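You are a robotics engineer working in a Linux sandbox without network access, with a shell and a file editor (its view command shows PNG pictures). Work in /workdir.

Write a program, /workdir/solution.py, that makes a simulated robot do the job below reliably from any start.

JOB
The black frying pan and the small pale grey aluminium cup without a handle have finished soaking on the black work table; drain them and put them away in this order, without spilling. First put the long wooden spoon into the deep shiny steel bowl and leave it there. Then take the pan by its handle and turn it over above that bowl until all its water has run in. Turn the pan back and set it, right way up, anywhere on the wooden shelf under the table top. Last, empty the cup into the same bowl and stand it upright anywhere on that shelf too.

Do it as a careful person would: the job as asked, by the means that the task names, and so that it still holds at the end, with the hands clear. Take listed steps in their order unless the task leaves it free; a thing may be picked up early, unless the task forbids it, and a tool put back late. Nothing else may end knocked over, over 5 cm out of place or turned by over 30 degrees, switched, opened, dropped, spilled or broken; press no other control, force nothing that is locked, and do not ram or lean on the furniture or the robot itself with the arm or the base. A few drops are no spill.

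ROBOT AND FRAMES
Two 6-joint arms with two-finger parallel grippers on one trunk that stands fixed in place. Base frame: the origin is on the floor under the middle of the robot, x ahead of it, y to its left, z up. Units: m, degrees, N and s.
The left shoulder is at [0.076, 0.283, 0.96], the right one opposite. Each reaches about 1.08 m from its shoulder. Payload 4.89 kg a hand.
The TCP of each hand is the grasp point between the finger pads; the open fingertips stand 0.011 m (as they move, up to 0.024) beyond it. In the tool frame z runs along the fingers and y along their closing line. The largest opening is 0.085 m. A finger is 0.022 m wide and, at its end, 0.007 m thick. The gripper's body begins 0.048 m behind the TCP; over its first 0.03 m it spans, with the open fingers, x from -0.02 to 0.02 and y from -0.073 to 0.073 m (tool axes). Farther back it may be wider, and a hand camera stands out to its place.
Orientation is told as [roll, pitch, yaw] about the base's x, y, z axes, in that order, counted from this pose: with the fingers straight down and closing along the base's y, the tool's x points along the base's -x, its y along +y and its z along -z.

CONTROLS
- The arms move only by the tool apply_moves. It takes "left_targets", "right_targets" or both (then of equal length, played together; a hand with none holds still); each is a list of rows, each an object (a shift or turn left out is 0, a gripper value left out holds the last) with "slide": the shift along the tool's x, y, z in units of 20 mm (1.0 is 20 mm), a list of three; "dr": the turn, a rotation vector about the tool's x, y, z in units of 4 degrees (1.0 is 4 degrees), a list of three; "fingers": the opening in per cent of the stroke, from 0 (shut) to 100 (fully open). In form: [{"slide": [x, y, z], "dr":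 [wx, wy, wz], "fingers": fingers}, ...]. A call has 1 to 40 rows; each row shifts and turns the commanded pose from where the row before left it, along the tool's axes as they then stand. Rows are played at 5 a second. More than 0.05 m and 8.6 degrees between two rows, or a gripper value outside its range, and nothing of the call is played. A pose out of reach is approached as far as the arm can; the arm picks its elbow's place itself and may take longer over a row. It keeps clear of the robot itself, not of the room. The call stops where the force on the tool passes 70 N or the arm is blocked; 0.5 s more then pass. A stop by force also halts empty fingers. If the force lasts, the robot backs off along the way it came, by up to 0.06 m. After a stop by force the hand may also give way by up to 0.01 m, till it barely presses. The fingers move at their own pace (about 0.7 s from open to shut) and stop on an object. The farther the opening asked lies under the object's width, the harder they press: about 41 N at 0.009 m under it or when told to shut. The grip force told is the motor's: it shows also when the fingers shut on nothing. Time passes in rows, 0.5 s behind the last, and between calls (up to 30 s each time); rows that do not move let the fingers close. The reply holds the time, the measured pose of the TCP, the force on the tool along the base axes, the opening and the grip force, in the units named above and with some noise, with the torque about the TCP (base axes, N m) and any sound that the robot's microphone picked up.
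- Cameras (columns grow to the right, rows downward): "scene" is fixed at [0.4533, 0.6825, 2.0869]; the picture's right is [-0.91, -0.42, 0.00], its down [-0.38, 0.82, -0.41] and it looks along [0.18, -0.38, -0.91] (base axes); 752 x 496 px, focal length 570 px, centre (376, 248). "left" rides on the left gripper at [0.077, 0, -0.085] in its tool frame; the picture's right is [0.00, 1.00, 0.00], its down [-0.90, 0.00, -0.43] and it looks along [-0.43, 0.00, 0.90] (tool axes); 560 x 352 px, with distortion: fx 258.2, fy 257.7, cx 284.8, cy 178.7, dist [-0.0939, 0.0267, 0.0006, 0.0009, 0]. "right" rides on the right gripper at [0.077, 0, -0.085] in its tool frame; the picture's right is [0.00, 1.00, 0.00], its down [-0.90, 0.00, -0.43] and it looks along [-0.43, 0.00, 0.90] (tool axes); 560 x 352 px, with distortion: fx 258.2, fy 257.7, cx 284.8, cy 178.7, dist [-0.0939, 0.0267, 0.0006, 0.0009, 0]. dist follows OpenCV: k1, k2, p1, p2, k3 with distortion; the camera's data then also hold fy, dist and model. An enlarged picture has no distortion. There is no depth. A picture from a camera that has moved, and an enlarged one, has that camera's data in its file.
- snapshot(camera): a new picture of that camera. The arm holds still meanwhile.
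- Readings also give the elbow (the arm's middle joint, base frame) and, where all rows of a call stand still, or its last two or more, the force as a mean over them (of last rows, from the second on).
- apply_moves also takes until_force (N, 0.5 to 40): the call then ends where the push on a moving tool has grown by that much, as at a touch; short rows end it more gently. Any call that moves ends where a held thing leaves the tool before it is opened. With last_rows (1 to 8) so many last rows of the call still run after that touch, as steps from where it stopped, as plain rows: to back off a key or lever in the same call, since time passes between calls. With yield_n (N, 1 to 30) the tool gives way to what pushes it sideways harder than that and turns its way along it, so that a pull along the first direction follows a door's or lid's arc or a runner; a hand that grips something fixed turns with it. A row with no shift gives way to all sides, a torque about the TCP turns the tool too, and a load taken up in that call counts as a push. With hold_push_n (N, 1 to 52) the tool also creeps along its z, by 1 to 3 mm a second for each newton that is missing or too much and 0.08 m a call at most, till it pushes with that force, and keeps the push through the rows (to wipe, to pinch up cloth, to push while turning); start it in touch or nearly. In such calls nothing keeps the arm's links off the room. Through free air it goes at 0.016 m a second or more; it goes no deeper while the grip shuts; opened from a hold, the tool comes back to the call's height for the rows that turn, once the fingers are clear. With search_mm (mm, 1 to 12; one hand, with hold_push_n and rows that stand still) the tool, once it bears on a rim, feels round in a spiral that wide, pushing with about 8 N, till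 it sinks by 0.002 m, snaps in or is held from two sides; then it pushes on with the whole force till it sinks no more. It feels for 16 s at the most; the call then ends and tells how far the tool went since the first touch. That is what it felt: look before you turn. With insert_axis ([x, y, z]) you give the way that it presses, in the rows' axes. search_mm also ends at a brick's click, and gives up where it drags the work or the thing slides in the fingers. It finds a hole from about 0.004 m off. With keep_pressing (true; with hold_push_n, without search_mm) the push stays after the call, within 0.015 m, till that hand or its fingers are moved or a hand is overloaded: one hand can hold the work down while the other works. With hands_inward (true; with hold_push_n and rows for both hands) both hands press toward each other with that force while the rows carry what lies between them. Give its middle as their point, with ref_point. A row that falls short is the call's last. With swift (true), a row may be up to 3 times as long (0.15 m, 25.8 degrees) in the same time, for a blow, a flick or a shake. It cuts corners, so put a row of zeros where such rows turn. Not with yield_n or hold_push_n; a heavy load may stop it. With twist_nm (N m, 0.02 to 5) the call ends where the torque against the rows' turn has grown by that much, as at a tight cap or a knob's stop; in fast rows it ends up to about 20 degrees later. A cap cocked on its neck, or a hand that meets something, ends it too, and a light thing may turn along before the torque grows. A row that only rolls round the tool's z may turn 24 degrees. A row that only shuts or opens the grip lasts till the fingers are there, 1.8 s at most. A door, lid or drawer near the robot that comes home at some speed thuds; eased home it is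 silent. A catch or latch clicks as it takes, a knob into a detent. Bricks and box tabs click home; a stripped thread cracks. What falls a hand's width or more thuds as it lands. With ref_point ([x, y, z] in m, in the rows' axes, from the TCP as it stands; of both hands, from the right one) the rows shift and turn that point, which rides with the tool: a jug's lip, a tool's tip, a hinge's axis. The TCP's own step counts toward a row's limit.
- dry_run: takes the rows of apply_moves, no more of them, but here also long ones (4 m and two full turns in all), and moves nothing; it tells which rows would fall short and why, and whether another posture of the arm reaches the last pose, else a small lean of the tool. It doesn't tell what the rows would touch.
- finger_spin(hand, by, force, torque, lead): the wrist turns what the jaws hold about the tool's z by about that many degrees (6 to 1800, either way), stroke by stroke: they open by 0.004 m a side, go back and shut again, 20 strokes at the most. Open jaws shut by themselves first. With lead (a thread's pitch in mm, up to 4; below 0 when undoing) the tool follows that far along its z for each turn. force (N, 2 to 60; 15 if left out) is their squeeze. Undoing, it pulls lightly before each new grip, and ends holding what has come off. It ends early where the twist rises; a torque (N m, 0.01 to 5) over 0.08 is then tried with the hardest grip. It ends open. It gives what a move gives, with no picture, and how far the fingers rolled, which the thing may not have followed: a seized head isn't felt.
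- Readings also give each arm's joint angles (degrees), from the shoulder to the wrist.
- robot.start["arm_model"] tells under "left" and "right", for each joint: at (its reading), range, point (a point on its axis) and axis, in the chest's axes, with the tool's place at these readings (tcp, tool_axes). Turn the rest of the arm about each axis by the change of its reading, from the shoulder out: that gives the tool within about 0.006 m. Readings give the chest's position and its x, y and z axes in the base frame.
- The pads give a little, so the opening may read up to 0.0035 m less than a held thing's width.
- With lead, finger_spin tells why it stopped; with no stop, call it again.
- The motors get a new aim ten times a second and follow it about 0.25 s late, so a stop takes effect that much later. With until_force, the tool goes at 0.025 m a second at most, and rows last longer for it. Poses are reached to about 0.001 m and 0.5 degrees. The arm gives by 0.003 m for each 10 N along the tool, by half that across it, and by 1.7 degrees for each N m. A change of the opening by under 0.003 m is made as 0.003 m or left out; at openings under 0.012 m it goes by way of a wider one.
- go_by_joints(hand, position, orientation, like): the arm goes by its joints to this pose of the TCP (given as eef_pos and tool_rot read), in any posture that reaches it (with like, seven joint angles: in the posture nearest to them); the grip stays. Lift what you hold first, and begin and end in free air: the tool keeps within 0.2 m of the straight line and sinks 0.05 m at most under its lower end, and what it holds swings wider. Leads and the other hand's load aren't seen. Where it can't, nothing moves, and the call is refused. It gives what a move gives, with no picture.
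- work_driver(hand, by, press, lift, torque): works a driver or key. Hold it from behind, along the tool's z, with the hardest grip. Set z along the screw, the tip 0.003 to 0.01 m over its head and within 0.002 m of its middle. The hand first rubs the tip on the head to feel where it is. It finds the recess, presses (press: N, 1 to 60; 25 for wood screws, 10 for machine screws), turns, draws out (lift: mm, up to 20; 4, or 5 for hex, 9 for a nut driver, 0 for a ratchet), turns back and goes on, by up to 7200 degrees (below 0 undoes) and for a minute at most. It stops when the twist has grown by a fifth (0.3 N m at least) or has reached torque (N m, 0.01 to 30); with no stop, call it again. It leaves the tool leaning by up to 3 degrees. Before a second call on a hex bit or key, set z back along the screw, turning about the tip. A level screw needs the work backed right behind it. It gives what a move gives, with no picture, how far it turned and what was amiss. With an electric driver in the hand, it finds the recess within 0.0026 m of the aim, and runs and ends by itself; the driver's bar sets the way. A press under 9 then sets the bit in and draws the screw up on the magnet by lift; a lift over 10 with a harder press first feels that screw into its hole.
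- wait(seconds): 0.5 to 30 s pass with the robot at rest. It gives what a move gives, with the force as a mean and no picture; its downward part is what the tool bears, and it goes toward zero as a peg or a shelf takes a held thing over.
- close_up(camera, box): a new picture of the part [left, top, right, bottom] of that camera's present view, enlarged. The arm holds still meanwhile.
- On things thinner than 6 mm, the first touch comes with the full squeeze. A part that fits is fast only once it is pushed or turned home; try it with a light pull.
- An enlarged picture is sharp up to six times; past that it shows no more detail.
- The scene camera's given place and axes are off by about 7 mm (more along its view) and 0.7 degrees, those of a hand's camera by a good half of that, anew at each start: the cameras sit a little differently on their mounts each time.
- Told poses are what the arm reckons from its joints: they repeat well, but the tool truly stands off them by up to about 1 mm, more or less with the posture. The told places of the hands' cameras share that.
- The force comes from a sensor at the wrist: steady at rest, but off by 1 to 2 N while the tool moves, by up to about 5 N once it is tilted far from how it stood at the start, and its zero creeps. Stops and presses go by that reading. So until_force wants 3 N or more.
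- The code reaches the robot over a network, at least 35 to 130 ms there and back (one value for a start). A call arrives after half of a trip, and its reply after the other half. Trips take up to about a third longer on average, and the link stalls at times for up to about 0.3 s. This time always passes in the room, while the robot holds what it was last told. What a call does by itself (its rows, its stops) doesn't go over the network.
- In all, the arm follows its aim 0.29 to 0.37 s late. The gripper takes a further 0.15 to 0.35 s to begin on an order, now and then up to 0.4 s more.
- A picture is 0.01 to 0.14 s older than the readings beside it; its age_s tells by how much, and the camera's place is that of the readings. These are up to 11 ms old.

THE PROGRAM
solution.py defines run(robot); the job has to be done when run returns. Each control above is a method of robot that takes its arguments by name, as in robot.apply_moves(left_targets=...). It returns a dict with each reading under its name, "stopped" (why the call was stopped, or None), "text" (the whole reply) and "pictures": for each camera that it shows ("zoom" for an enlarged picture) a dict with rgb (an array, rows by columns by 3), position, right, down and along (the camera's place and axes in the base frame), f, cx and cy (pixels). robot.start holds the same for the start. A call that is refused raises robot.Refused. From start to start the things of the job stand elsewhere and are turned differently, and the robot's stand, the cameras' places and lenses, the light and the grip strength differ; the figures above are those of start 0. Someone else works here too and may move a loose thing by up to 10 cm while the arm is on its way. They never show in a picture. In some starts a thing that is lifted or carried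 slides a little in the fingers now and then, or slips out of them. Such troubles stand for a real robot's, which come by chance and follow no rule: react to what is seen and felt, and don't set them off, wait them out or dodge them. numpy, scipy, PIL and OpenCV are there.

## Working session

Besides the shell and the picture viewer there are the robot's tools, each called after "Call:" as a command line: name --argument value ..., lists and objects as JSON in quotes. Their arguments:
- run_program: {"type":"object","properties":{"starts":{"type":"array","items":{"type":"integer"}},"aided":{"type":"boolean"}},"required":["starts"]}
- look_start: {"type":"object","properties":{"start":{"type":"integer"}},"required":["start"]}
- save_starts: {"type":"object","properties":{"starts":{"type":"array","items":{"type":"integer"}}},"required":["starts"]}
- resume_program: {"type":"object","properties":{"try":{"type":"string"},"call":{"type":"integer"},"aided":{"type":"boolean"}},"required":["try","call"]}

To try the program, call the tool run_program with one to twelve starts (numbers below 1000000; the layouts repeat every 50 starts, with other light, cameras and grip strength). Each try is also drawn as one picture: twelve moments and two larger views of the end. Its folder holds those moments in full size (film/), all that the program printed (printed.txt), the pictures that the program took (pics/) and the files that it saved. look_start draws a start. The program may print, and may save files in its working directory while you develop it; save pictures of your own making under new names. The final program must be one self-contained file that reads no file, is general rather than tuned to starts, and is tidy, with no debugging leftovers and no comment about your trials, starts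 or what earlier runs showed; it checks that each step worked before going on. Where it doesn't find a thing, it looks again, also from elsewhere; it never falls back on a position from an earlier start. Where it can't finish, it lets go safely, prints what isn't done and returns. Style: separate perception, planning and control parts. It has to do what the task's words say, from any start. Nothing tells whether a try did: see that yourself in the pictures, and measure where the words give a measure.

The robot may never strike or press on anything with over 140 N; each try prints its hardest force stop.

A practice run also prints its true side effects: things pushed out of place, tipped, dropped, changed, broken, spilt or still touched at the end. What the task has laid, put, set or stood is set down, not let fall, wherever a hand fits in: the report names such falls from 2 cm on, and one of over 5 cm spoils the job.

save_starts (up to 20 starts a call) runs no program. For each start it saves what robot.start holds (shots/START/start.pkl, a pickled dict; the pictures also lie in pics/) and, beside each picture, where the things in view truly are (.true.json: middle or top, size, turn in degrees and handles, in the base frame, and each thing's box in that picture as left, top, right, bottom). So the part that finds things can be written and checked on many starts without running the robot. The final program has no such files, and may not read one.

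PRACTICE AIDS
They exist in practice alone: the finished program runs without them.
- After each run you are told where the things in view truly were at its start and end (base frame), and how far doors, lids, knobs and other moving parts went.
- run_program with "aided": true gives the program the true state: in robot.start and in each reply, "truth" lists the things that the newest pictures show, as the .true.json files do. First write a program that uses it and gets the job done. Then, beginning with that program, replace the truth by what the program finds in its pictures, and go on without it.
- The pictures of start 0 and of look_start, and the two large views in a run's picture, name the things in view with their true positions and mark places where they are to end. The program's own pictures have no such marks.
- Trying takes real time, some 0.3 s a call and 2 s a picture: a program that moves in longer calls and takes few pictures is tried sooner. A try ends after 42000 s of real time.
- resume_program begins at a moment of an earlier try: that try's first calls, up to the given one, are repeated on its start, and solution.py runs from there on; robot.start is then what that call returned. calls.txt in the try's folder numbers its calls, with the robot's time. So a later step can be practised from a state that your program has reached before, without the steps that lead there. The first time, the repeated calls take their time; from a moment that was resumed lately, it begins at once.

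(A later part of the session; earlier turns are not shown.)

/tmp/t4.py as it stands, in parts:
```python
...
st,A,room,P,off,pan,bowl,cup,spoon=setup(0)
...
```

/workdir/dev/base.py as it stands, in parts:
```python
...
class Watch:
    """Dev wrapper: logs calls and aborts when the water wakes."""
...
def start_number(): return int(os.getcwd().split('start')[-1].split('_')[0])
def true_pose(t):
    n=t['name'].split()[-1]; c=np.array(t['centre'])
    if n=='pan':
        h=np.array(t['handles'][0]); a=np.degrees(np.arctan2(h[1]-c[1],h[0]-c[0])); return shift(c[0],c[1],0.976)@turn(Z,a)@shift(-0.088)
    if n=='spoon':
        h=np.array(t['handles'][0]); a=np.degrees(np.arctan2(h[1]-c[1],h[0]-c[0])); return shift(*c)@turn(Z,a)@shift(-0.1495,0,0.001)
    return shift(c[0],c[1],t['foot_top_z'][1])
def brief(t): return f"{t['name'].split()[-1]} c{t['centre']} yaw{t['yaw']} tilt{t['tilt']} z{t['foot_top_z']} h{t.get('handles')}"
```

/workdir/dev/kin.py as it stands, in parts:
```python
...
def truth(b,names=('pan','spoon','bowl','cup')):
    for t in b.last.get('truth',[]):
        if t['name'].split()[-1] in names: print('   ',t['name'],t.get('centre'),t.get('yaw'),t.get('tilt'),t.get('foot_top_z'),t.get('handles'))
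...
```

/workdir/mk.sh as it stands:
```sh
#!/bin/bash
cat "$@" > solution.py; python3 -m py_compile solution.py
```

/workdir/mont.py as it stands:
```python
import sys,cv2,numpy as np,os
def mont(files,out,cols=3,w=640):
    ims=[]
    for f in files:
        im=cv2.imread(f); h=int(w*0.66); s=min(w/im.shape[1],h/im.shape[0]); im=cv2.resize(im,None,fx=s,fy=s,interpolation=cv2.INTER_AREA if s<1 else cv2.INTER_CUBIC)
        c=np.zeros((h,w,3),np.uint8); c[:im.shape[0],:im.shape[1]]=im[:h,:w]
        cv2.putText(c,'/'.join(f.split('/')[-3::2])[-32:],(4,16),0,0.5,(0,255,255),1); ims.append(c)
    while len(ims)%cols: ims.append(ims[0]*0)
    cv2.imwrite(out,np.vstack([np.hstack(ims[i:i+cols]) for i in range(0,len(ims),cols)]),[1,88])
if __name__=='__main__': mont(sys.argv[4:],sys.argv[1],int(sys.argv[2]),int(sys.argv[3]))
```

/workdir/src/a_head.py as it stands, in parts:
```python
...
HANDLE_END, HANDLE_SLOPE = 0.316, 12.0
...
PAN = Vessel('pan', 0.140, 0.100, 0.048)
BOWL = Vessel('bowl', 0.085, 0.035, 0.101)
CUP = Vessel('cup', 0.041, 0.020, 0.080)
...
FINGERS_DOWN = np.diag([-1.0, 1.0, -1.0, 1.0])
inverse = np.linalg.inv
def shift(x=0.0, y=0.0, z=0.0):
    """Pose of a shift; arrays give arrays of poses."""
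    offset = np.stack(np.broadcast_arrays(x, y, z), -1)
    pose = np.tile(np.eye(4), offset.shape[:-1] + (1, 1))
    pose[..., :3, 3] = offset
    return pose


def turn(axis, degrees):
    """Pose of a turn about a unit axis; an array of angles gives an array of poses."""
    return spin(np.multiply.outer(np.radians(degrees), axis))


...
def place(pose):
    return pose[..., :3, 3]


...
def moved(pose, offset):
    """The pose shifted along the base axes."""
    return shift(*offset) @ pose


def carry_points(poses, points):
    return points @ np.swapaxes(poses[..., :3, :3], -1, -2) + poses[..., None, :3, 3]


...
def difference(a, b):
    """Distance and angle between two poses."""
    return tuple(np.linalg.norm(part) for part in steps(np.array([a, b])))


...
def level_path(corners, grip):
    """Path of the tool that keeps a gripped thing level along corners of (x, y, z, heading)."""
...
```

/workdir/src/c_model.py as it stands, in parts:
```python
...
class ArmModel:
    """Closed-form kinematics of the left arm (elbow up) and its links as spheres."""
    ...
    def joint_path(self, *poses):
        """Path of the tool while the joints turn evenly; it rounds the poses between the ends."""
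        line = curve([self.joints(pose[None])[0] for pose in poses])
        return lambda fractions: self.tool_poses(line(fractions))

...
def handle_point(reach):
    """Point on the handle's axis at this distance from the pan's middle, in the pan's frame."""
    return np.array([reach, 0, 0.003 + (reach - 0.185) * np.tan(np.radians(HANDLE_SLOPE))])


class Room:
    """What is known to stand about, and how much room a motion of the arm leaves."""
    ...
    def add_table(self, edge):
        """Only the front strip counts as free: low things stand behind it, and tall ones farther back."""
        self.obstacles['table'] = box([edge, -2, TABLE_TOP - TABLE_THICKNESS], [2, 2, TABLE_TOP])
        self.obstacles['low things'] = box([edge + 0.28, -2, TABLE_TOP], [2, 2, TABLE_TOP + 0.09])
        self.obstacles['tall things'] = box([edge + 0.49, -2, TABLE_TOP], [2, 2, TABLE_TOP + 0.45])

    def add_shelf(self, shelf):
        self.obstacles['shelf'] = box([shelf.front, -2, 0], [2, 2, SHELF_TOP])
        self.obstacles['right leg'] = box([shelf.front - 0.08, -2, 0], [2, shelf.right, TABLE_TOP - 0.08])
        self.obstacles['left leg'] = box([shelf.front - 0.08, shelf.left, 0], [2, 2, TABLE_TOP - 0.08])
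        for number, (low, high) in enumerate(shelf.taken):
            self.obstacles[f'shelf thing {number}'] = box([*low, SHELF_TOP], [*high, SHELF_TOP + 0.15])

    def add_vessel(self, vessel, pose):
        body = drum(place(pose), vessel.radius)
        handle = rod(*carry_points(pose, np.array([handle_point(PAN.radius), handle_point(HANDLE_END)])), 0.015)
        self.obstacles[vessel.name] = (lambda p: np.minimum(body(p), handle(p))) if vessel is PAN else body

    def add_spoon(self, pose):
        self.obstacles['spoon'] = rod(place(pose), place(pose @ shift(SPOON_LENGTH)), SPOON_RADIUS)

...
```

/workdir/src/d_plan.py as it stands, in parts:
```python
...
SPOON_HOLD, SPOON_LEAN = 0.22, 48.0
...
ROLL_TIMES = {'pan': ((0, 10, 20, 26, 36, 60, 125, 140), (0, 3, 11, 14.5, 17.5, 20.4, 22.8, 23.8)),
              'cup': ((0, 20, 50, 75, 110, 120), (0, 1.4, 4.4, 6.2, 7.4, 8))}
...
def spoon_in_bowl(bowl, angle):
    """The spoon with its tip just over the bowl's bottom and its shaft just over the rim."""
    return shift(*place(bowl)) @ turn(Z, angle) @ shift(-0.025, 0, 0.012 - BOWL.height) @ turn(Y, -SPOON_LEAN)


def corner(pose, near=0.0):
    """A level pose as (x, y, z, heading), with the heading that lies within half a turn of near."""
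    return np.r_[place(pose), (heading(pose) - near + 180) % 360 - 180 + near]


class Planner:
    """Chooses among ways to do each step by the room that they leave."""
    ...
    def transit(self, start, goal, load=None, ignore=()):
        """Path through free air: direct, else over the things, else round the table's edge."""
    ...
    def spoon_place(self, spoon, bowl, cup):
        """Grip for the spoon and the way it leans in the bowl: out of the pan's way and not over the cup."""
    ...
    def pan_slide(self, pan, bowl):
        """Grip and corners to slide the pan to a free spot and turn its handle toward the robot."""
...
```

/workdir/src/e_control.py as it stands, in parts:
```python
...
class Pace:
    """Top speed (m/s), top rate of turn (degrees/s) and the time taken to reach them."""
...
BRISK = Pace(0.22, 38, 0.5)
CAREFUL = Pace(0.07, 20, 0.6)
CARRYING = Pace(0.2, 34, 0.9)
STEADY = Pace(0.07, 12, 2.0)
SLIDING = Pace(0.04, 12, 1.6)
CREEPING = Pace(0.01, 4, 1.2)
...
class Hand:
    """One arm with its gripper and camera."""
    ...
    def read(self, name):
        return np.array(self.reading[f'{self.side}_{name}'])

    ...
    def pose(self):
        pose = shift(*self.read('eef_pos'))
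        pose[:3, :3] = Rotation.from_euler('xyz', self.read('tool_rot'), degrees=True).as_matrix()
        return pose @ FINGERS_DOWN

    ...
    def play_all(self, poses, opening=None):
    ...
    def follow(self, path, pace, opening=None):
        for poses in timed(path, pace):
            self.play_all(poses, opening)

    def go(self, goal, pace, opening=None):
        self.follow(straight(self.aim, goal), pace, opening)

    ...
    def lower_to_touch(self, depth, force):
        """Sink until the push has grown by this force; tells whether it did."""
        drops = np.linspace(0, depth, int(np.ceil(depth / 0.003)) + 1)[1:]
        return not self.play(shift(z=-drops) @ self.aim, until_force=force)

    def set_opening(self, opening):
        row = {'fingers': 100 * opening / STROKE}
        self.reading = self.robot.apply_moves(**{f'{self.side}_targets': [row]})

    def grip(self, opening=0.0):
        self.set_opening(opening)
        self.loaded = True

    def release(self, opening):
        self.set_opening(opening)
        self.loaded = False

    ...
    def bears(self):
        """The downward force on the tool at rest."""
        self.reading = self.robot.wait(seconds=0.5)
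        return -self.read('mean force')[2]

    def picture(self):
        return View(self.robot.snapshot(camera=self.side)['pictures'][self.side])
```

View /workdir/v/m.jpg

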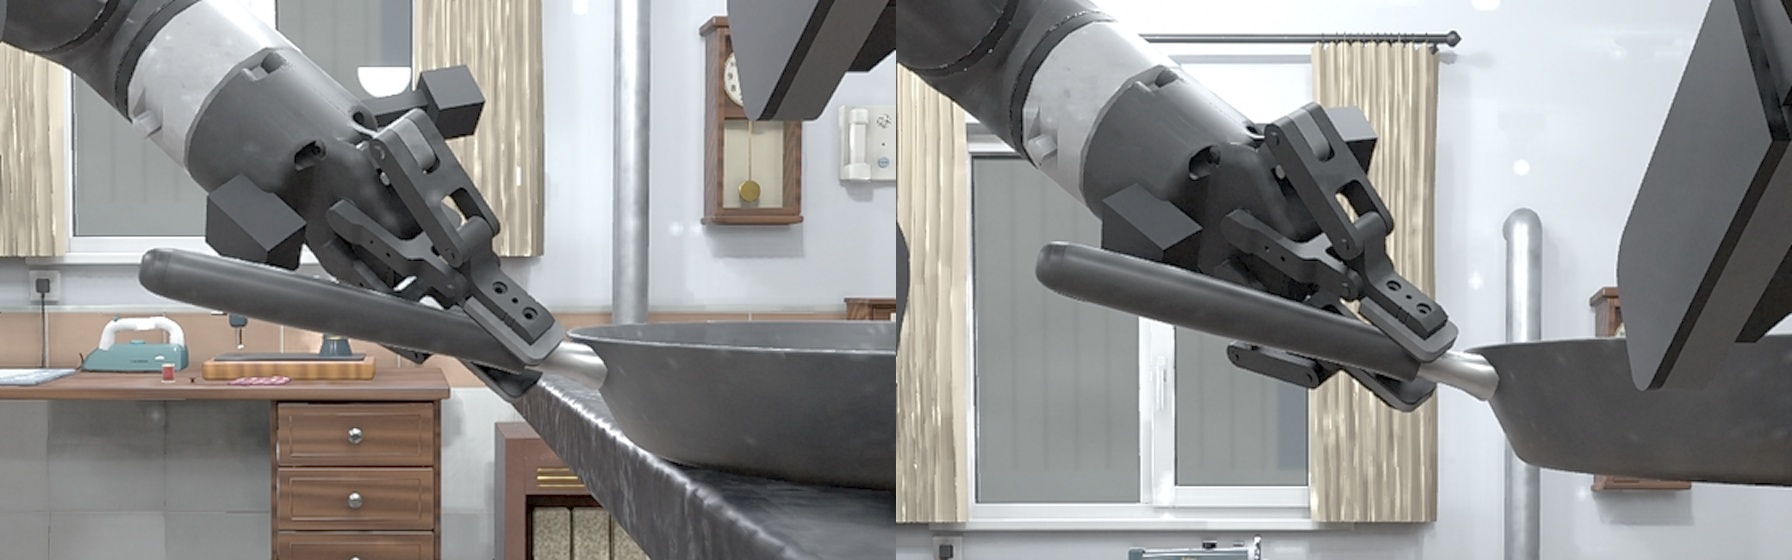

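```bash
cd /workdir; cat > dev/x4.py <<'E'
from scipy.interpolate import PchipInterpolator
class View:
    def __init__(s,p): s.p=p
# slant, rise, reach, time scale of the pour
VAR={0:(35,90,0.17,1.0),50:(35,90,0.17,0.6),100:(35,90,0.17,0.4),150:(35,90,0.17,1.0),200:(35,90,0.163,0.6)}
CAMERA=shift(0.077,0,-0.085); CAMERA[:3,:3]=np.array([[0,1,0],[-np.cos(0.4456),0,-np.sin(0.4456)],[-np.sin(0.4456),0,np.cos(0.4456)]]).T
def looking(eye,target,up=Z):
    a=np.array(target,float)-eye; a/=np.linalg.norm(a); r=np.cross(a,up); r/=np.linalg.norm(r); p=shift(*eye); p[:3,:3]=np.array([r,np.cross(a,r),a]).T; return p@inverse(CAMERA)
def grip_of(slant,rise,reach,depth=0.005):
    handle = shift(*handle_point(reach)) @ turn(Y, -HANDLE_SLOPE)
    return handle @ turn(X, -rise) @ turn(Z, -slant) @ turn(Y, -90) @ turn(Z, -90) @ shift(z=-depth)
def pouring_poses(vessel, bowl, angle, rolls, side=1):
    rolls = np.asarray(rolls, float)
    tilted = turn(X, -side * rolls) @ shift(y=-side * vessel.radius)
    height = PchipInterpolator((0,20,40,90,140),(0.068,0.046,0.028,0.03,0.045))(rolls)
    ahead = PchipInterpolator((0,30,90,140),(0.003,0.003,-0.01,-0.01))(rolls)
    return shift(*place(bowl)) @ turn(Z, angle) @ shift(0, side*ahead, height) @ tilted
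ROLL_TIMES['pan']=((0,10,20,26,36,60,90,100),(0,3,11,14.5,17.5,20.4,22.8,24))
def run(robot):
    try: main(Watch(robot))
    except Woke: print('WOKE')
    except Trouble as e: print('TROUBLE',e)
def main(w):
    slant,rise,reach,scale=VAR[start_number()]; print('variant',slant,rise,reach,scale); over=0.001
    L=Hand(w,'left'); R=Hand(w,'right'); A=ArmModel(w.start); room=Room(A); P=Planner(A,room)
    R.go(shift(0.35,-0.3,1.3)@FINGERS_DOWN,BRISK)
    L.follow(P.transit(L.aim,shift(0.62,0.3,1.35)@turn(Y,8)@FINGERS_DOWN),BRISK); L.picture()
    pan,bowl,cup,spoon=(true_pose(w.truth[n]) for n in('pan','bowl','cup','spoon')); off=round(place(pan)[1]-0.5,1)
    R.go(looking(place(bowl)+[-0.22,-0.36,0.22],place(bowl)),BRISK); R.picture()
    P.edge=0.57; P.shelf=NS(front=0.73,right=0.12+off,left=1.06+off,taken=[((0.85,0.68+off),(1.15,1.05+off))]); room.add_table(0.57); room.add_shelf(P.shelf)
    for v,p in((PAN,pan),(BOWL,bowl),(CUP,cup)): room.add_vessel(v,p)
    G=shift(SPOON_HOLD)@turn(Z,180)@FINGERS_DOWN; lean=-45; g=spoon@G
    G,lean=P.spoon_place(spoon,bowl,cup); g=spoon@G; print(lean)
    L.follow(P.transit(L.aim,moved(g,0.08*Z)),BRISK,0.045); L.picture(); L.go(g,CAREFUL); L.grip(); L.go(moved(g,0.08*Z),CAREFUL); L.picture()
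    goal=spoon_in_bowl(bowl,lean)@G
    L.follow(A.joint_path(L.aim,moved(g,0.25*Z),moved(goal,0.2*Z),moved(goal,0.12*Z)),CARRYING); L.picture(); L.go(goal,CAREFUL); L.lower_to_touch(0.012,3); L.release(0.04); L.go(L.aim@shift(z=-0.07),CAREFUL); L.picture(); print(brief(w.truth['spoon']))
    room.add_spoon(spoon_in_bowl(bowl,lean)@turn(Y,5))
    G,cs=P.pan_slide(pan,bowl); g=pan@G
    L.follow(P.transit(L.aim,g@shift(z=-0.08),ignore=('low things',)),BRISK,0.05); L.picture(); L.go(g,CAREFUL); L.grip(); print('pinched',L.opening,L.read('grasp_force'),L.read('wrist_force'))
    cs[0]=corner(L.aim@inverse(G)); cs[-1][3]=-195; L.follow(level_path(cs,G),SLIDING); L.release(0.05); want=L.pose@inverse(G); L.go(L.aim@shift(z=-0.1),CAREFUL); L.picture()
    pan=true_pose(w.truth['pan']); print('slid',corner(want),corner(pan)); room.add_vessel(PAN,pan)
    G=grip_of(slant,rise,reach); out=(pan@turn(Y,-HANDLE_SLOPE)@turn(X,-rise))[:3,:3]@-Y; g=moved(pan@G,-over*out)
    L.follow(A.joint_path(L.aim,moved(g,0.06*out+0.02*Z),moved(g,0.06*out)),BRISK,0.045); L.picture()
    w.verbose=True; w.guard=False
    L.go(moved(g,0.012*out),CAREFUL); L.go(g,CREEPING); L.set_opening(0.032); L.grip()
    ref=None
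    def rel(tag):
        nonlocal ref
        L.picture(); t=w.truth['pan']; pts=carry_points(inverse(L.pose@inverse(G)),np.array([t['centre'],t['handles'][0]]))
        if ref is None: ref=pts; print(tag,pts.ravel())
        print(tag,((pts-ref)*1000).round(1).ravel(),t['tilt'],t['foot_top_z'],L.read('grasp_force'),'err',np.array(difference(L.aim,L.pose)),flush=True)
    def see():
        R.picture(); w.close_up(camera='right',box=[170,90,390,230])
    rel('gripped'); g=L.aim
    L.go(moved(g,0.012*Z),CREEPING); rel('12')
    L.go(moved(g,0.03*Z),CREEPING); rel('30')
    a=-215; goal=corner(pouring_poses(PAN,bowl,a,[0])[0],-200); now=corner(L.aim@inverse(G),-200)
    L.follow(level_path([now,np.r_[now[:2],goal[2],now[3]]+[0,-0.03,0.01,0],goal+[0,0.1,0.01,0],goal],G),STEADY); rel('bowl'); see()
    t0=time.time()
    rolls,times=ROLL_TIMES['pan']; times=np.array(times)*scale; times[-2:]=times[-3]+np.array([2.0,3.0])
    tt=np.arange(0.2,times[-1]+0.01,0.2); rr=PchipInterpolator(np.r_[-0.01,times,times[-1]+0.01],np.r_[0,rolls,rolls[-1]])(tt); poses=pouring_poses(PAN,bowl,a,rr)@G
    for i in range(0,len(poses),20):
        L.play_all(poses[i:i+20]); rel(f'roll{rr[i:i+20][-1]:.0f}'); see()
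    L.bears(); see()
    L.follow(lambda f:pouring_poses(PAN,bowl,a,100-100*f)@G,Pace(0.15,25,1.0)); rel('back'); see()
    for k in range(4):
        w.wait(seconds=3)
        if not w.awake: break
    see(); w.snapshot(camera='scene'); print('real',time.time()-t0); print(brief(w.truth['spoon']))
E
./mk.sh src/a_head.py src/c_model.py src/d_plan.py src/e_control.py dev/base.py dev/x4.py
```

```text
(no output)
```

Call:
run_program --starts '[0,50,100,150,200]' --aided true

```text
start 0: the program ran to its end; ended at 28 s after 12 calls; force stops 0; side effects: wooden spoon is still touched; something was spilt; picture: runs/016_start0/film.png
truly, at the start (base frame, m): wooden spoon middle [0.731, 0.5, 0.984], turned -90.0 degrees; deep steel bowl middle [0.679, 0.142, 0.978], turned 111.0 degrees; frying pan middle [0.818, 0.5, 0.971], turned 0.0 degrees; aluminium cup middle [0.671, -0.114, 0.968], turned -49.0 degrees
truly, at the end (base frame, m): wooden spoon middle [0.77, 0.051, 1.147], turned 135.0 degrees; deep steel bowl middle [0.679, 0.142, 0.978], turned 111.0 degrees; frying pan middle [0.818, 0.5, 0.971], turned 0.0 degrees; aluminium cup middle [0.671, -0.114, 0.968], turned -49.0 degrees; tea glass middle [0.88, 0.06, 0.969], turned -90.0 degrees; pomegranate half middle [0.95, -0.026, 0.947], turned -90.0 degrees; pomegranate plate middle [0.95, -0.06, 0.939], turned -90.0 degrees; pomegranate half middle [0.95, -0.094, 0.947], turned -90.0 degrees; press lever middle [1.184, 0.19, 1.22], turned to 0.0 degrees (shut 0.0, open 62.0)
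truly, parts that move: cherry stoner plunger slides from 0 (shut) to 22 (open) mm: -0 at the start, -0 to -0 on the way, -0 at the end; press lever turns from 0 (shut) to 62 (open) degrees: 0 at the start, 0 to 0 on the way, 0 at the end
variant 35 90 0.17 1.0
-45.0
  #12 apply_moves t=27.9 real=340 sim=6.4 [0.765 0.055 1.223] F [-1.5, -0.9, 0.5] T [0.23, -0.09, 0.15] op 0.012 
WOKE

start 50: the program ran to its end; ended at 104 s after 40 calls; force stops 0; side effects: none; picture: runs/016_start50/film.png
truly, at the start (base frame, m): wooden spoon middle [0.731, 0.5, 0.984], turned -90.0 degrees; deep steel bowl middle [0.679, 0.142, 0.978], turned 111.0 degrees; frying pan middle [0.818, 0.5, 0.971], turned 0.0 degrees; aluminium cup middle [0.671, -0.114, 0.968], turned -49.0 degrees
truly, at the end (base frame, m): wooden spoon middle [0.73, 0.091, 1.035], turned 135.0 degrees; deep steel bowl middle [0.679, 0.142, 0.978], turned 111.0 degrees; frying pan middle [0.569, 0.769, 0.971], turned 175.0 degrees; aluminium cup middle [0.671, -0.114, 0.968], turned -49.0 degrees; brass pestle middle [0.875, 0.835, 0.998], turned -90.0 degrees; sour cherry middle [0.894, 0.601, 0.942], turned -90.0 degrees; sour cherry middle [0.894, 0.578, 0.942], turned -90.0 degrees
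truly, parts that move: cherry stoner plunger slides from 0 (shut) to 22 (open) mm: -0 at the start, -0 to -0 on the way, -0 at the end; press lever turns from 0 (shut) to 62 (open) degrees: 0 at the start, 0 to 0 on the way, 0 at the end
variant 35 90 0.17 0.6
-45.0
spoon c[0.73, 0.091, 1.035] yaw135.0 tilt44 z[0.925, 1.145] h[[0.761, 0.06, 1.074]]
pinched 0.0241 22.8 [-0.1  0.3  1.1]
slid [  0.68    0.741   0.974 165.138] [  0.671   0.771   0.976 174.254]
  #31 apply_moves t=87.1 real=8 sim=2.3 [0.5   0.789 0.991] F [-0.8, 1.5, 0.8] T [-0.13, -0.01, -0.12] op 0.0455 
  #32 apply_moves t=90.5 real=10 sim=3.4 [0.498 0.789 0.98 ] F [-0.5, 1.0, 4.1] T [-0.07, 0.31, -0.09] op 0.0455 
  #33 apply_moves t=91.8 real=4 sim=1.3 [0.497 0.788 0.979] F [-1.9, 2.0, 5.2] T [-0.11, 0.37, -0.16] op 0.0325 
  #34 apply_moves t=93.2 real=4 sim=1.4 [0.498 0.788 0.979] F [-2.5, 1.4, 4.9] T [-0.09, 0.37, -0.1] op 0.0249 
gripped [ 0.089  0.    -0.004  0.248 -0.     0.013]
gripped [0. 0. 0. 0. 0. 0.] 1 [0.925, 1.017] 22.9 err [0.001 0.655]
  #36 apply_moves t=97.7 real=11 sim=4.5 [0.498 0.789 0.99 ] F [-1.4, 1.6, -7.8] T [-0.03, 1.08, -0.17] op 0.0249 
12 [ 0.8  0.2 -7.4  0.8 -0.3 -1.3] 1 [0.927, 1.023] 23.1 err [0.    0.207]
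  #38 apply_moves t=101.8 real=9 sim=4.1 [0.498 0.788 1.008] F [-1.3, 1.5, -7.5] T [-0.07, 0.97, -0.2] op 0.0249 
30 [  2.7   0.  -17.1   1.6  -0.6  -2.4] 4 [0.925, 1.044] 22.5 err [0.001 0.054]
  #40 apply_moves t=104.2 real=30 sim=2.4 [0.502 0.765 1.055] F [-1.3, 1.6, 0.2] T [-0.15, -0.11, -0.16] op 0.0 stopped in row 9 (left hand): the held thing left the tool; the commanded pose is now the measured one
TROUBLE the left arm was stopped: stopped in row 9 (left hand): the held thing left the tool; the commanded pose is now the measured one

start 100: the program ran to its end; ended at 133 s after 60 calls; force stops 0; side effects: rack bowl tipped; spilled 52 ml or g; rack bowl was pushed out of place; frying pan was dropped, not set down; something was spilt; picture: runs/016_start100/film.png
truly, at the start (base frame, m): wooden spoon middle [0.731, 0.5, 0.984], turned -90.0 degrees; deep steel bowl middle [0.679, 0.142, 0.978], turned 111.0 degrees; frying pan middle [0.818, 0.5, 0.971], turned 0.0 degrees; aluminium cup middle [0.671, -0.114, 0.968], turned -49.0 degrees
truly, at the end (base frame, m): wooden spoon middle [0.775, 0.139, 0.95], turned 162.0 degrees; deep steel bowl middle [0.639, 0.114, 0.989], turned 127.0 degrees; frying pan middle [0.699, 0.376, 1.004], turned 147.0 degrees; aluminium cup middle [0.671, -0.114, 0.968], turned -49.0 degrees; sour cherry middle [0.893, 0.578, 0.942], turned -90.0 degrees; sour cherry middle [0.893, 0.601, 0.942], turned -90.0 degrees; sour cherry middle [0.916, 0.578, 0.942], turned -90.0 degrees; saucer middle [0.905, 0.59, 0.937], turned -90.0 degrees; tea glass middle [0.88, 0.059, 0.969], turned -91.0 degrees; sour cherry middle [0.916, 0.601, 0.942], turned -90.0 degrees
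truly, parts that move: cherry stoner plunger slides from 0 (shut) to 22 (open) mm: -0 at the start, -0 to -0 on the way, -0 at the end; press lever turns from 0 (shut) to 62 (open) degrees: 0 at the start, 0 to 0 on the way, 0 at the end
 c[0.73, 0.091, 1.035] yaw134.0 tilt44 z[0.925, 1.145] h[[0.761, 0.059, 1.074]]
pinched 0.0241 34.2 [ 0.5 -0.1  1.1]
slid [  0.679   0.74    0.977 165.219] [  0.679   0.746   0.976 166.924]
  #31 apply_moves t=85.3 real=8 sim=2.2 [0.512 0.784 0.99 ] F [-0.4, -0.3, -0.3] T [0.08, -0.08, 0.06] op 0.0446 
  #32 apply_moves t=88.7 real=10 sim=3.4 [0.509 0.785 0.98 ] F [-1.3, 0.6, 3.6] T [0.1, 0.27, -0.02] op 0.0446 
  #33 apply_moves t=90.0 real=4 sim=1.3 [0.509 0.786 0.98 ] F [-2.2, 0.6, 3.5] T [0.1, 0.2, 0.0] op 0.0317 
  #34 apply_moves t=91.5 real=4 sim=1.5 [0.509 0.785 0.98 ] F [-0.8, 0.3, 3.1] T [0.1, 0.31, -0.03] op 0.0248 
gripped [ 0.088 -0.001 -0.005  0.248 -0.     0.013]
gripped [0. 0. 0. 0. 0. 0.] 1 [0.926, 1.016] 33.8 err [0.002 0.401]
  #36 apply_moves t=94.9 real=9 sim=3.4 [0.51  0.785 0.988] F [-1.0, 0.1, -10.3] T [0.32, 1.15, 0.03] op 0.0248 
12 [ 0.6  0.3  0.1  0.6 -1.   0.5] 1 [0.927, 1.025] 33.6 err [0.003 2.401]
  #38 apply_moves t=99.8 real=12 sim=4.9 [0.509 0.785 1.008] F [-0.8, 0.4, -10.1] T [0.31, 1.06, -0.01] op 0.0248 
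30 [ 0.3  0.4 -0.   0.4 -0.6  0.4] 1 [0.952, 1.048] 33.8 err [0.    0.309]
  #40 apply_moves t=106.2 real=15 sim=6.4 [0.564 0.594 1.111] F [-0.5, -0.3, -10.9] T [0.63, 1.01, 0.06] op 0.0248 
  #41 apply_moves t=112.5 real=16 sim=6.3 [0.615 0.354 1.101] F [0.0, -0.2, -10.5] T [0.71, 1.0, -0.02] op 0.0248 
bowl [ 0.2  0.4  0.4 -0.3 -0.1  0.4] 1 [1.046, 1.141] 34.0 err [0.001 0.34 ]
  #45 apply_moves t=117.6 real=73 sim=5.1 [0.611 0.348 1.125] F [-0.8, -0.6, -10.5] T [0.86, 0.91, 0.09] op 0.0248 
roll19 [ 0.4 -0.1 -0.2  0.2  0.3  0.3] 19 [1.028, 1.209] 34.2 err [0.001 0.379]
  #49 apply_moves t=122.7 real=115 sim=5.1 [0.58  0.305 1.177] F [0.7, -1.0, -10.9] T [0.79, 0.88, 0.17] op 0.0248 
roll57 [-0.4  4.1 -1.7 -0.5 -4.8 -0.2] 56 [1.024, 1.317] 33.7 err [0.001 0.651]
  #53 apply_moves t=126.7 real=77 sim=4.0 [0.528 0.229 1.198] F [-0.6, -1.3, -10.3] T [1.01, 0.53, 0.38] op 0.0281 
roll100 [ 18.2  25.8  45.8 -10.4 -16.8 -55.3] 135 [0.96, 1.376] 34.5 err [0.001 0.282]
  #57 wait t=128.2 real=20 sim=1.5 [0.528 0.228 1.199] F [-0.2, -2.3, -9.0] T [0.91, -0.35, 0.06] op 0.0256 
  #60 apply_moves t=133.4 real=100 sim=5.2 [0.615 0.352 1.113] F [-0.2, -1.4, -1.3] T [0.15, -0.15, 0.15] op 0.0 stopped in row 22 (left hand): the held thing left the tool; the commanded pose is now the measured one
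TROUBLE the left arm was stopped: stopped in row 22 (left hand): the held thing left the tool; the commanded pose is now the measured one

start 150: the program ran to its end; ended at 108 s after 41 calls; force stops 0; side effects: frying pan was dropped, not set down; something was spilt; picture: runs/016_start150/film.png
truly, at the start (base frame, m): wooden spoon middle [0.731, 0.5, 0.984], turned -90.0 degrees; deep steel bowl middle [0.679, 0.142, 0.978], turned 111.0 degrees; frying pan middle [0.818, 0.5, 0.971], turned 0.0 degrees; work table shelf top [1.0, 0.59, 0.425], turned -90.0 degrees; aluminium cup middle [0.671, -0.114, 0.968], turned -49.0 degrees
truly, at the end (base frame, m): wooden spoon middle [0.731, 0.092, 1.035], turned 135.0 degrees; deep steel bowl middle [0.679, 0.142, 0.978], turned 111.0 degrees; frying pan middle [0.641, 0.503, 0.971], turned 152.0 degrees; work table shelf top [1.0, 0.59, 0.425], turned -90.0 degrees; aluminium cup middle [0.671, -0.114, 0.968], turned -49.0 degrees; saucer middle [0.905, 0.59, 0.937], turned -90.0 degrees; brass mortar middle [0.94, 0.74, 0.964], turned -90.0 degrees; brass pestle middle [0.875, 0.835, 0.998], turned -90.0 degrees; cherry stoner plunger middle [1.03, 0.58, 1.071], slid to -0.0 (shut 0.0, open 0.022)
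truly, parts that move: cherry stoner plunger slides from 0 (shut) to 22 (open) mm: -0 at the start, -0 to -0 on the way, -0 at the end; press lever turns from 0 (shut) to 62 (open) degrees: 0 at the start, 0 to 0 on the way, 0 at the end; nutcracker lever turns from 0 (shut) to 80 (open) degrees: 0 at the start, 0 to 0 on the way, 0 at the end
variant 35 90 0.17 1.0
-45.0
spoon c[0.731, 0.092, 1.035] yaw135.0 tilt44 z[0.924, 1.145] h[[0.762, 0.06, 1.074]]
pinched 0.0239 25.9 [1.2 0.4 1.2]
slid [  0.68    0.74    0.975 165.2  ] [  0.679   0.747   0.976 167.355]
  #31 apply_moves t=85.6 real=7 sim=2.1 [0.512 0.784 0.991] F [1.8, -2.2, 3.1] T [0.3, 0.48, 0.11] op 0.0448 
  #32 apply_moves t=88.8 real=10 sim=3.2 [0.509 0.785 0.98 ] F [1.6, -1.5, 7.7] T [0.32, 0.88, 0.04] op 0.0448 
  #33 apply_moves t=90.2 real=4 sim=1.4 [0.509 0.785 0.98 ] F [1.7, -1.4, 7.2] T [0.3, 0.86, 0.03] op 0.032 
  #34 apply_moves t=91.4 real=3 sim=1.2 [0.509 0.785 0.98 ] F [2.5, -2.6, 6.1] T [0.33, 0.82, 0.12] op 0.0248 
gripped [ 0.087  0.    -0.004  0.248 -0.001  0.013]
gripped [0. 0. 0. 0. 0. 0.] 1 [0.926, 1.016] 25.4 err [0.002 0.954]
  #36 apply_moves t=94.7 real=9 sim=3.3 [0.51  0.785 0.988] F [1.6, -1.8, -6.2] T [0.56, 1.8, 0.06] op 0.0248 
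12 [ 0.9 -0.3 -0.3  0.4  0.4 -0.3] 1 [0.928, 1.025] 25.8 err [0.003 2.713]
  #38 apply_moves t=99.4 real=11 sim=4.7 [0.51  0.785 1.008] F [1.7, -1.6, -5.7] T [0.51, 1.78, 0.05] op 0.0248 
30 [ 1.  -0.4  0.4  0.2  0.4 -0. ] 1 [0.952, 1.049] 26.3 err [0.    0.592]
  #40 apply_moves t=105.7 real=122 sim=6.3 [0.565 0.592 1.11 ] F [1.6, -1.8, -5.3] T [0.97, 1.82, 0.04] op 0.0248 
  #41 apply_moves t=108.3 real=113 sim=2.6 [0.589 0.517 1.109] F [1.4, -1.7, 3.9] T [0.38, 0.49, 0.02] op 0.0 stopped in row 11 (left hand): the held thing left the tool; the commanded pose is now the measured one
TROUBLE the left arm was stopped: stopped in row 11 (left hand): the held thing left the tool; the commanded pose is now the measured one

start 200: the program ran to its end; ended at 104 s after 40 calls; force stops 0; side effects: none; picture: runs/016_start200/film.png
truly, at the start (base frame, m): wooden spoon middle [0.731, 0.5, 0.984], turned -90.0 degrees; deep steel bowl middle [0.679, 0.142, 0.978], turned 111.0 degrees; frying pan middle [0.818, 0.5, 0.971], turned 0.0 degrees; aluminium cup middle [0.671, -0.114, 0.968], turned -49.0 degrees
truly, at the end (base frame, m): wooden spoon middle [0.731, 0.091, 1.035], turned 135.0 degrees; deep steel bowl middle [0.679, 0.142, 0.978], turned 111.0 degrees; frying pan middle [0.569, 0.769, 0.971], turned 175.0 degrees; aluminium cup middle [0.671, -0.114, 0.968], turned -49.0 degrees; brass pestle middle [0.875, 0.835, 0.998], turned -90.0 degrees; sour cherry middle [0.894, 0.601, 0.942], turned -90.0 degrees; sour cherry middle [0.894, 0.578, 0.942], turned -90.0 degrees; brass mortar middle [0.94, 0.74, 0.964], turned -90.0 degrees; saucer middle [0.905, 0.59, 0.937], turned -90.0 degrees
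truly, parts that move: cherry stoner plunger slides from 0 (shut) to 22 (open) mm: -0 at the start, -0 to -0 on the way, -0 at the end; press lever turns from 0 (shut) to 62 (open) degrees: 0 at the start, 0 to 0 on the way, 0 at the end
variant 35 90 0.163 0.6
-45.0
spoon c[0.731, 0.091, 1.035] yaw135.0 tilt44 z[0.924, 1.145] h[[0.762, 0.06, 1.075]]
pinched 0.024 22.8 [ 0.4 -0.2 -0.1]
slid [  0.681   0.739   0.974 164.9  ] [  0.67    0.77    0.976 173.859]
  #31 apply_moves t=87.8 real=7 sim=2.2 [0.507 0.786 0.989] F [0.1, -0.4, -0.5] T [0.04, 0.01, 0.03] op 0.0451 
  #32 apply_moves t=91.1 real=11 sim=3.3 [0.505 0.788 0.978] F [0.1, -0.2, 3.8] T [0.05, 0.42, 0.03] op 0.0456 
  #33 apply_moves t=92.4 real=4 sim=1.3 [0.505 0.788 0.978] F [1.5, 0.0, 3.7] T [0.03, 0.46, 0.02] op 0.0323 
  #34 apply_moves t=93.9 real=4 sim=1.5 [0.505 0.788 0.978] F [1.1, -0.6, 3.7] T [0.02, 0.52, -0.01] op 0.0243 
gripped [ 0.088  0.    -0.004  0.248 -0.     0.014]
gripped [0. 0. 0. 0. 0. 0.] 1 [0.926, 1.016] 22.9 err [0.001 0.844]
  #36 apply_moves t=97.3 real=8 sim=3.4 [0.505 0.788 0.989] F [0.3, -0.5, -7.8] T [0.13, 1.05, 0.03] op 0.0248 
12 [ 1.  -0.2 -6.8 -0.1  0.3 -1.2] 1 [0.927, 1.024] 23.1 err [0.001 0.605]
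  #38 apply_moves t=101.3 real=9 sim=4.0 [0.505 0.788 1.007] F [0.1, 0.1, -6.7] T [0.04, 0.77, -0.05] op 0.0248 
30 [  3.   -0.2 -17.2   0.5   0.8  -1.7] 4 [0.924, 1.045] 23.1 err [0.001 0.144]
  #40 apply_moves t=103.9 real=45 sim=2.6 [0.509 0.76  1.057] F [0.2, -0.5, -0.5] T [0.05, 0.02, 0.05] op 0.0 stopped in row 10 (left hand): the held thing left the tool; the commanded pose is now the measured one
TROUBLE the left arm was stopped: stopped in row 10 (left hand): the held thing left the tool; the commanded pose is now the measured one
```

```bash
cd /workdir; ls runs/016_start0/pics runs/016_start100/pics | grep png | tr '\n' ' '; cat runs/016_start0/calls.txt; python3 mont.py v/m.jpg 3 600 runs/016_start100/pics/*_zoom.png; python3 mont.py v/n.jpg 3 600 runs/016_start0/pics/*.png runs/016_start50/pics/01*_left.png
```

```text
000_left.png 000_right.png 000_scene.png 003_left.png 006_right.png 008_left.png 013_left.png 000_left.png 000_right.png 000_scene.png 003_left.png 006_right.png 008_left.png 013_left.png 016_left.png 022_left.png 025_left.png 036_left.png 039_left.png 045_left.png 048_left.png 050_left.png 055_left.png 056_right.png 057_zoom.png 059_left.png 060_right.png 061_zoom.png 064_left.png 065_right.png 066_zoom.png 068_left.png 069_right.png 070_zoom.png 072_right.png 073_zoom.png 1 2.6 s apply_moves
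2 4.8 s apply_moves
3 4.9 s snapshot
4 10.3 s apply_moves
5 10.5 s snapshot
6 14.5 s apply_moves
7 14.7 s snapshot
8 17.3 s apply_moves
9 18.9 s apply_moves
10 21.5 s apply_moves
11 21.6 s snapshot
12 27.9 s apply_moves
```

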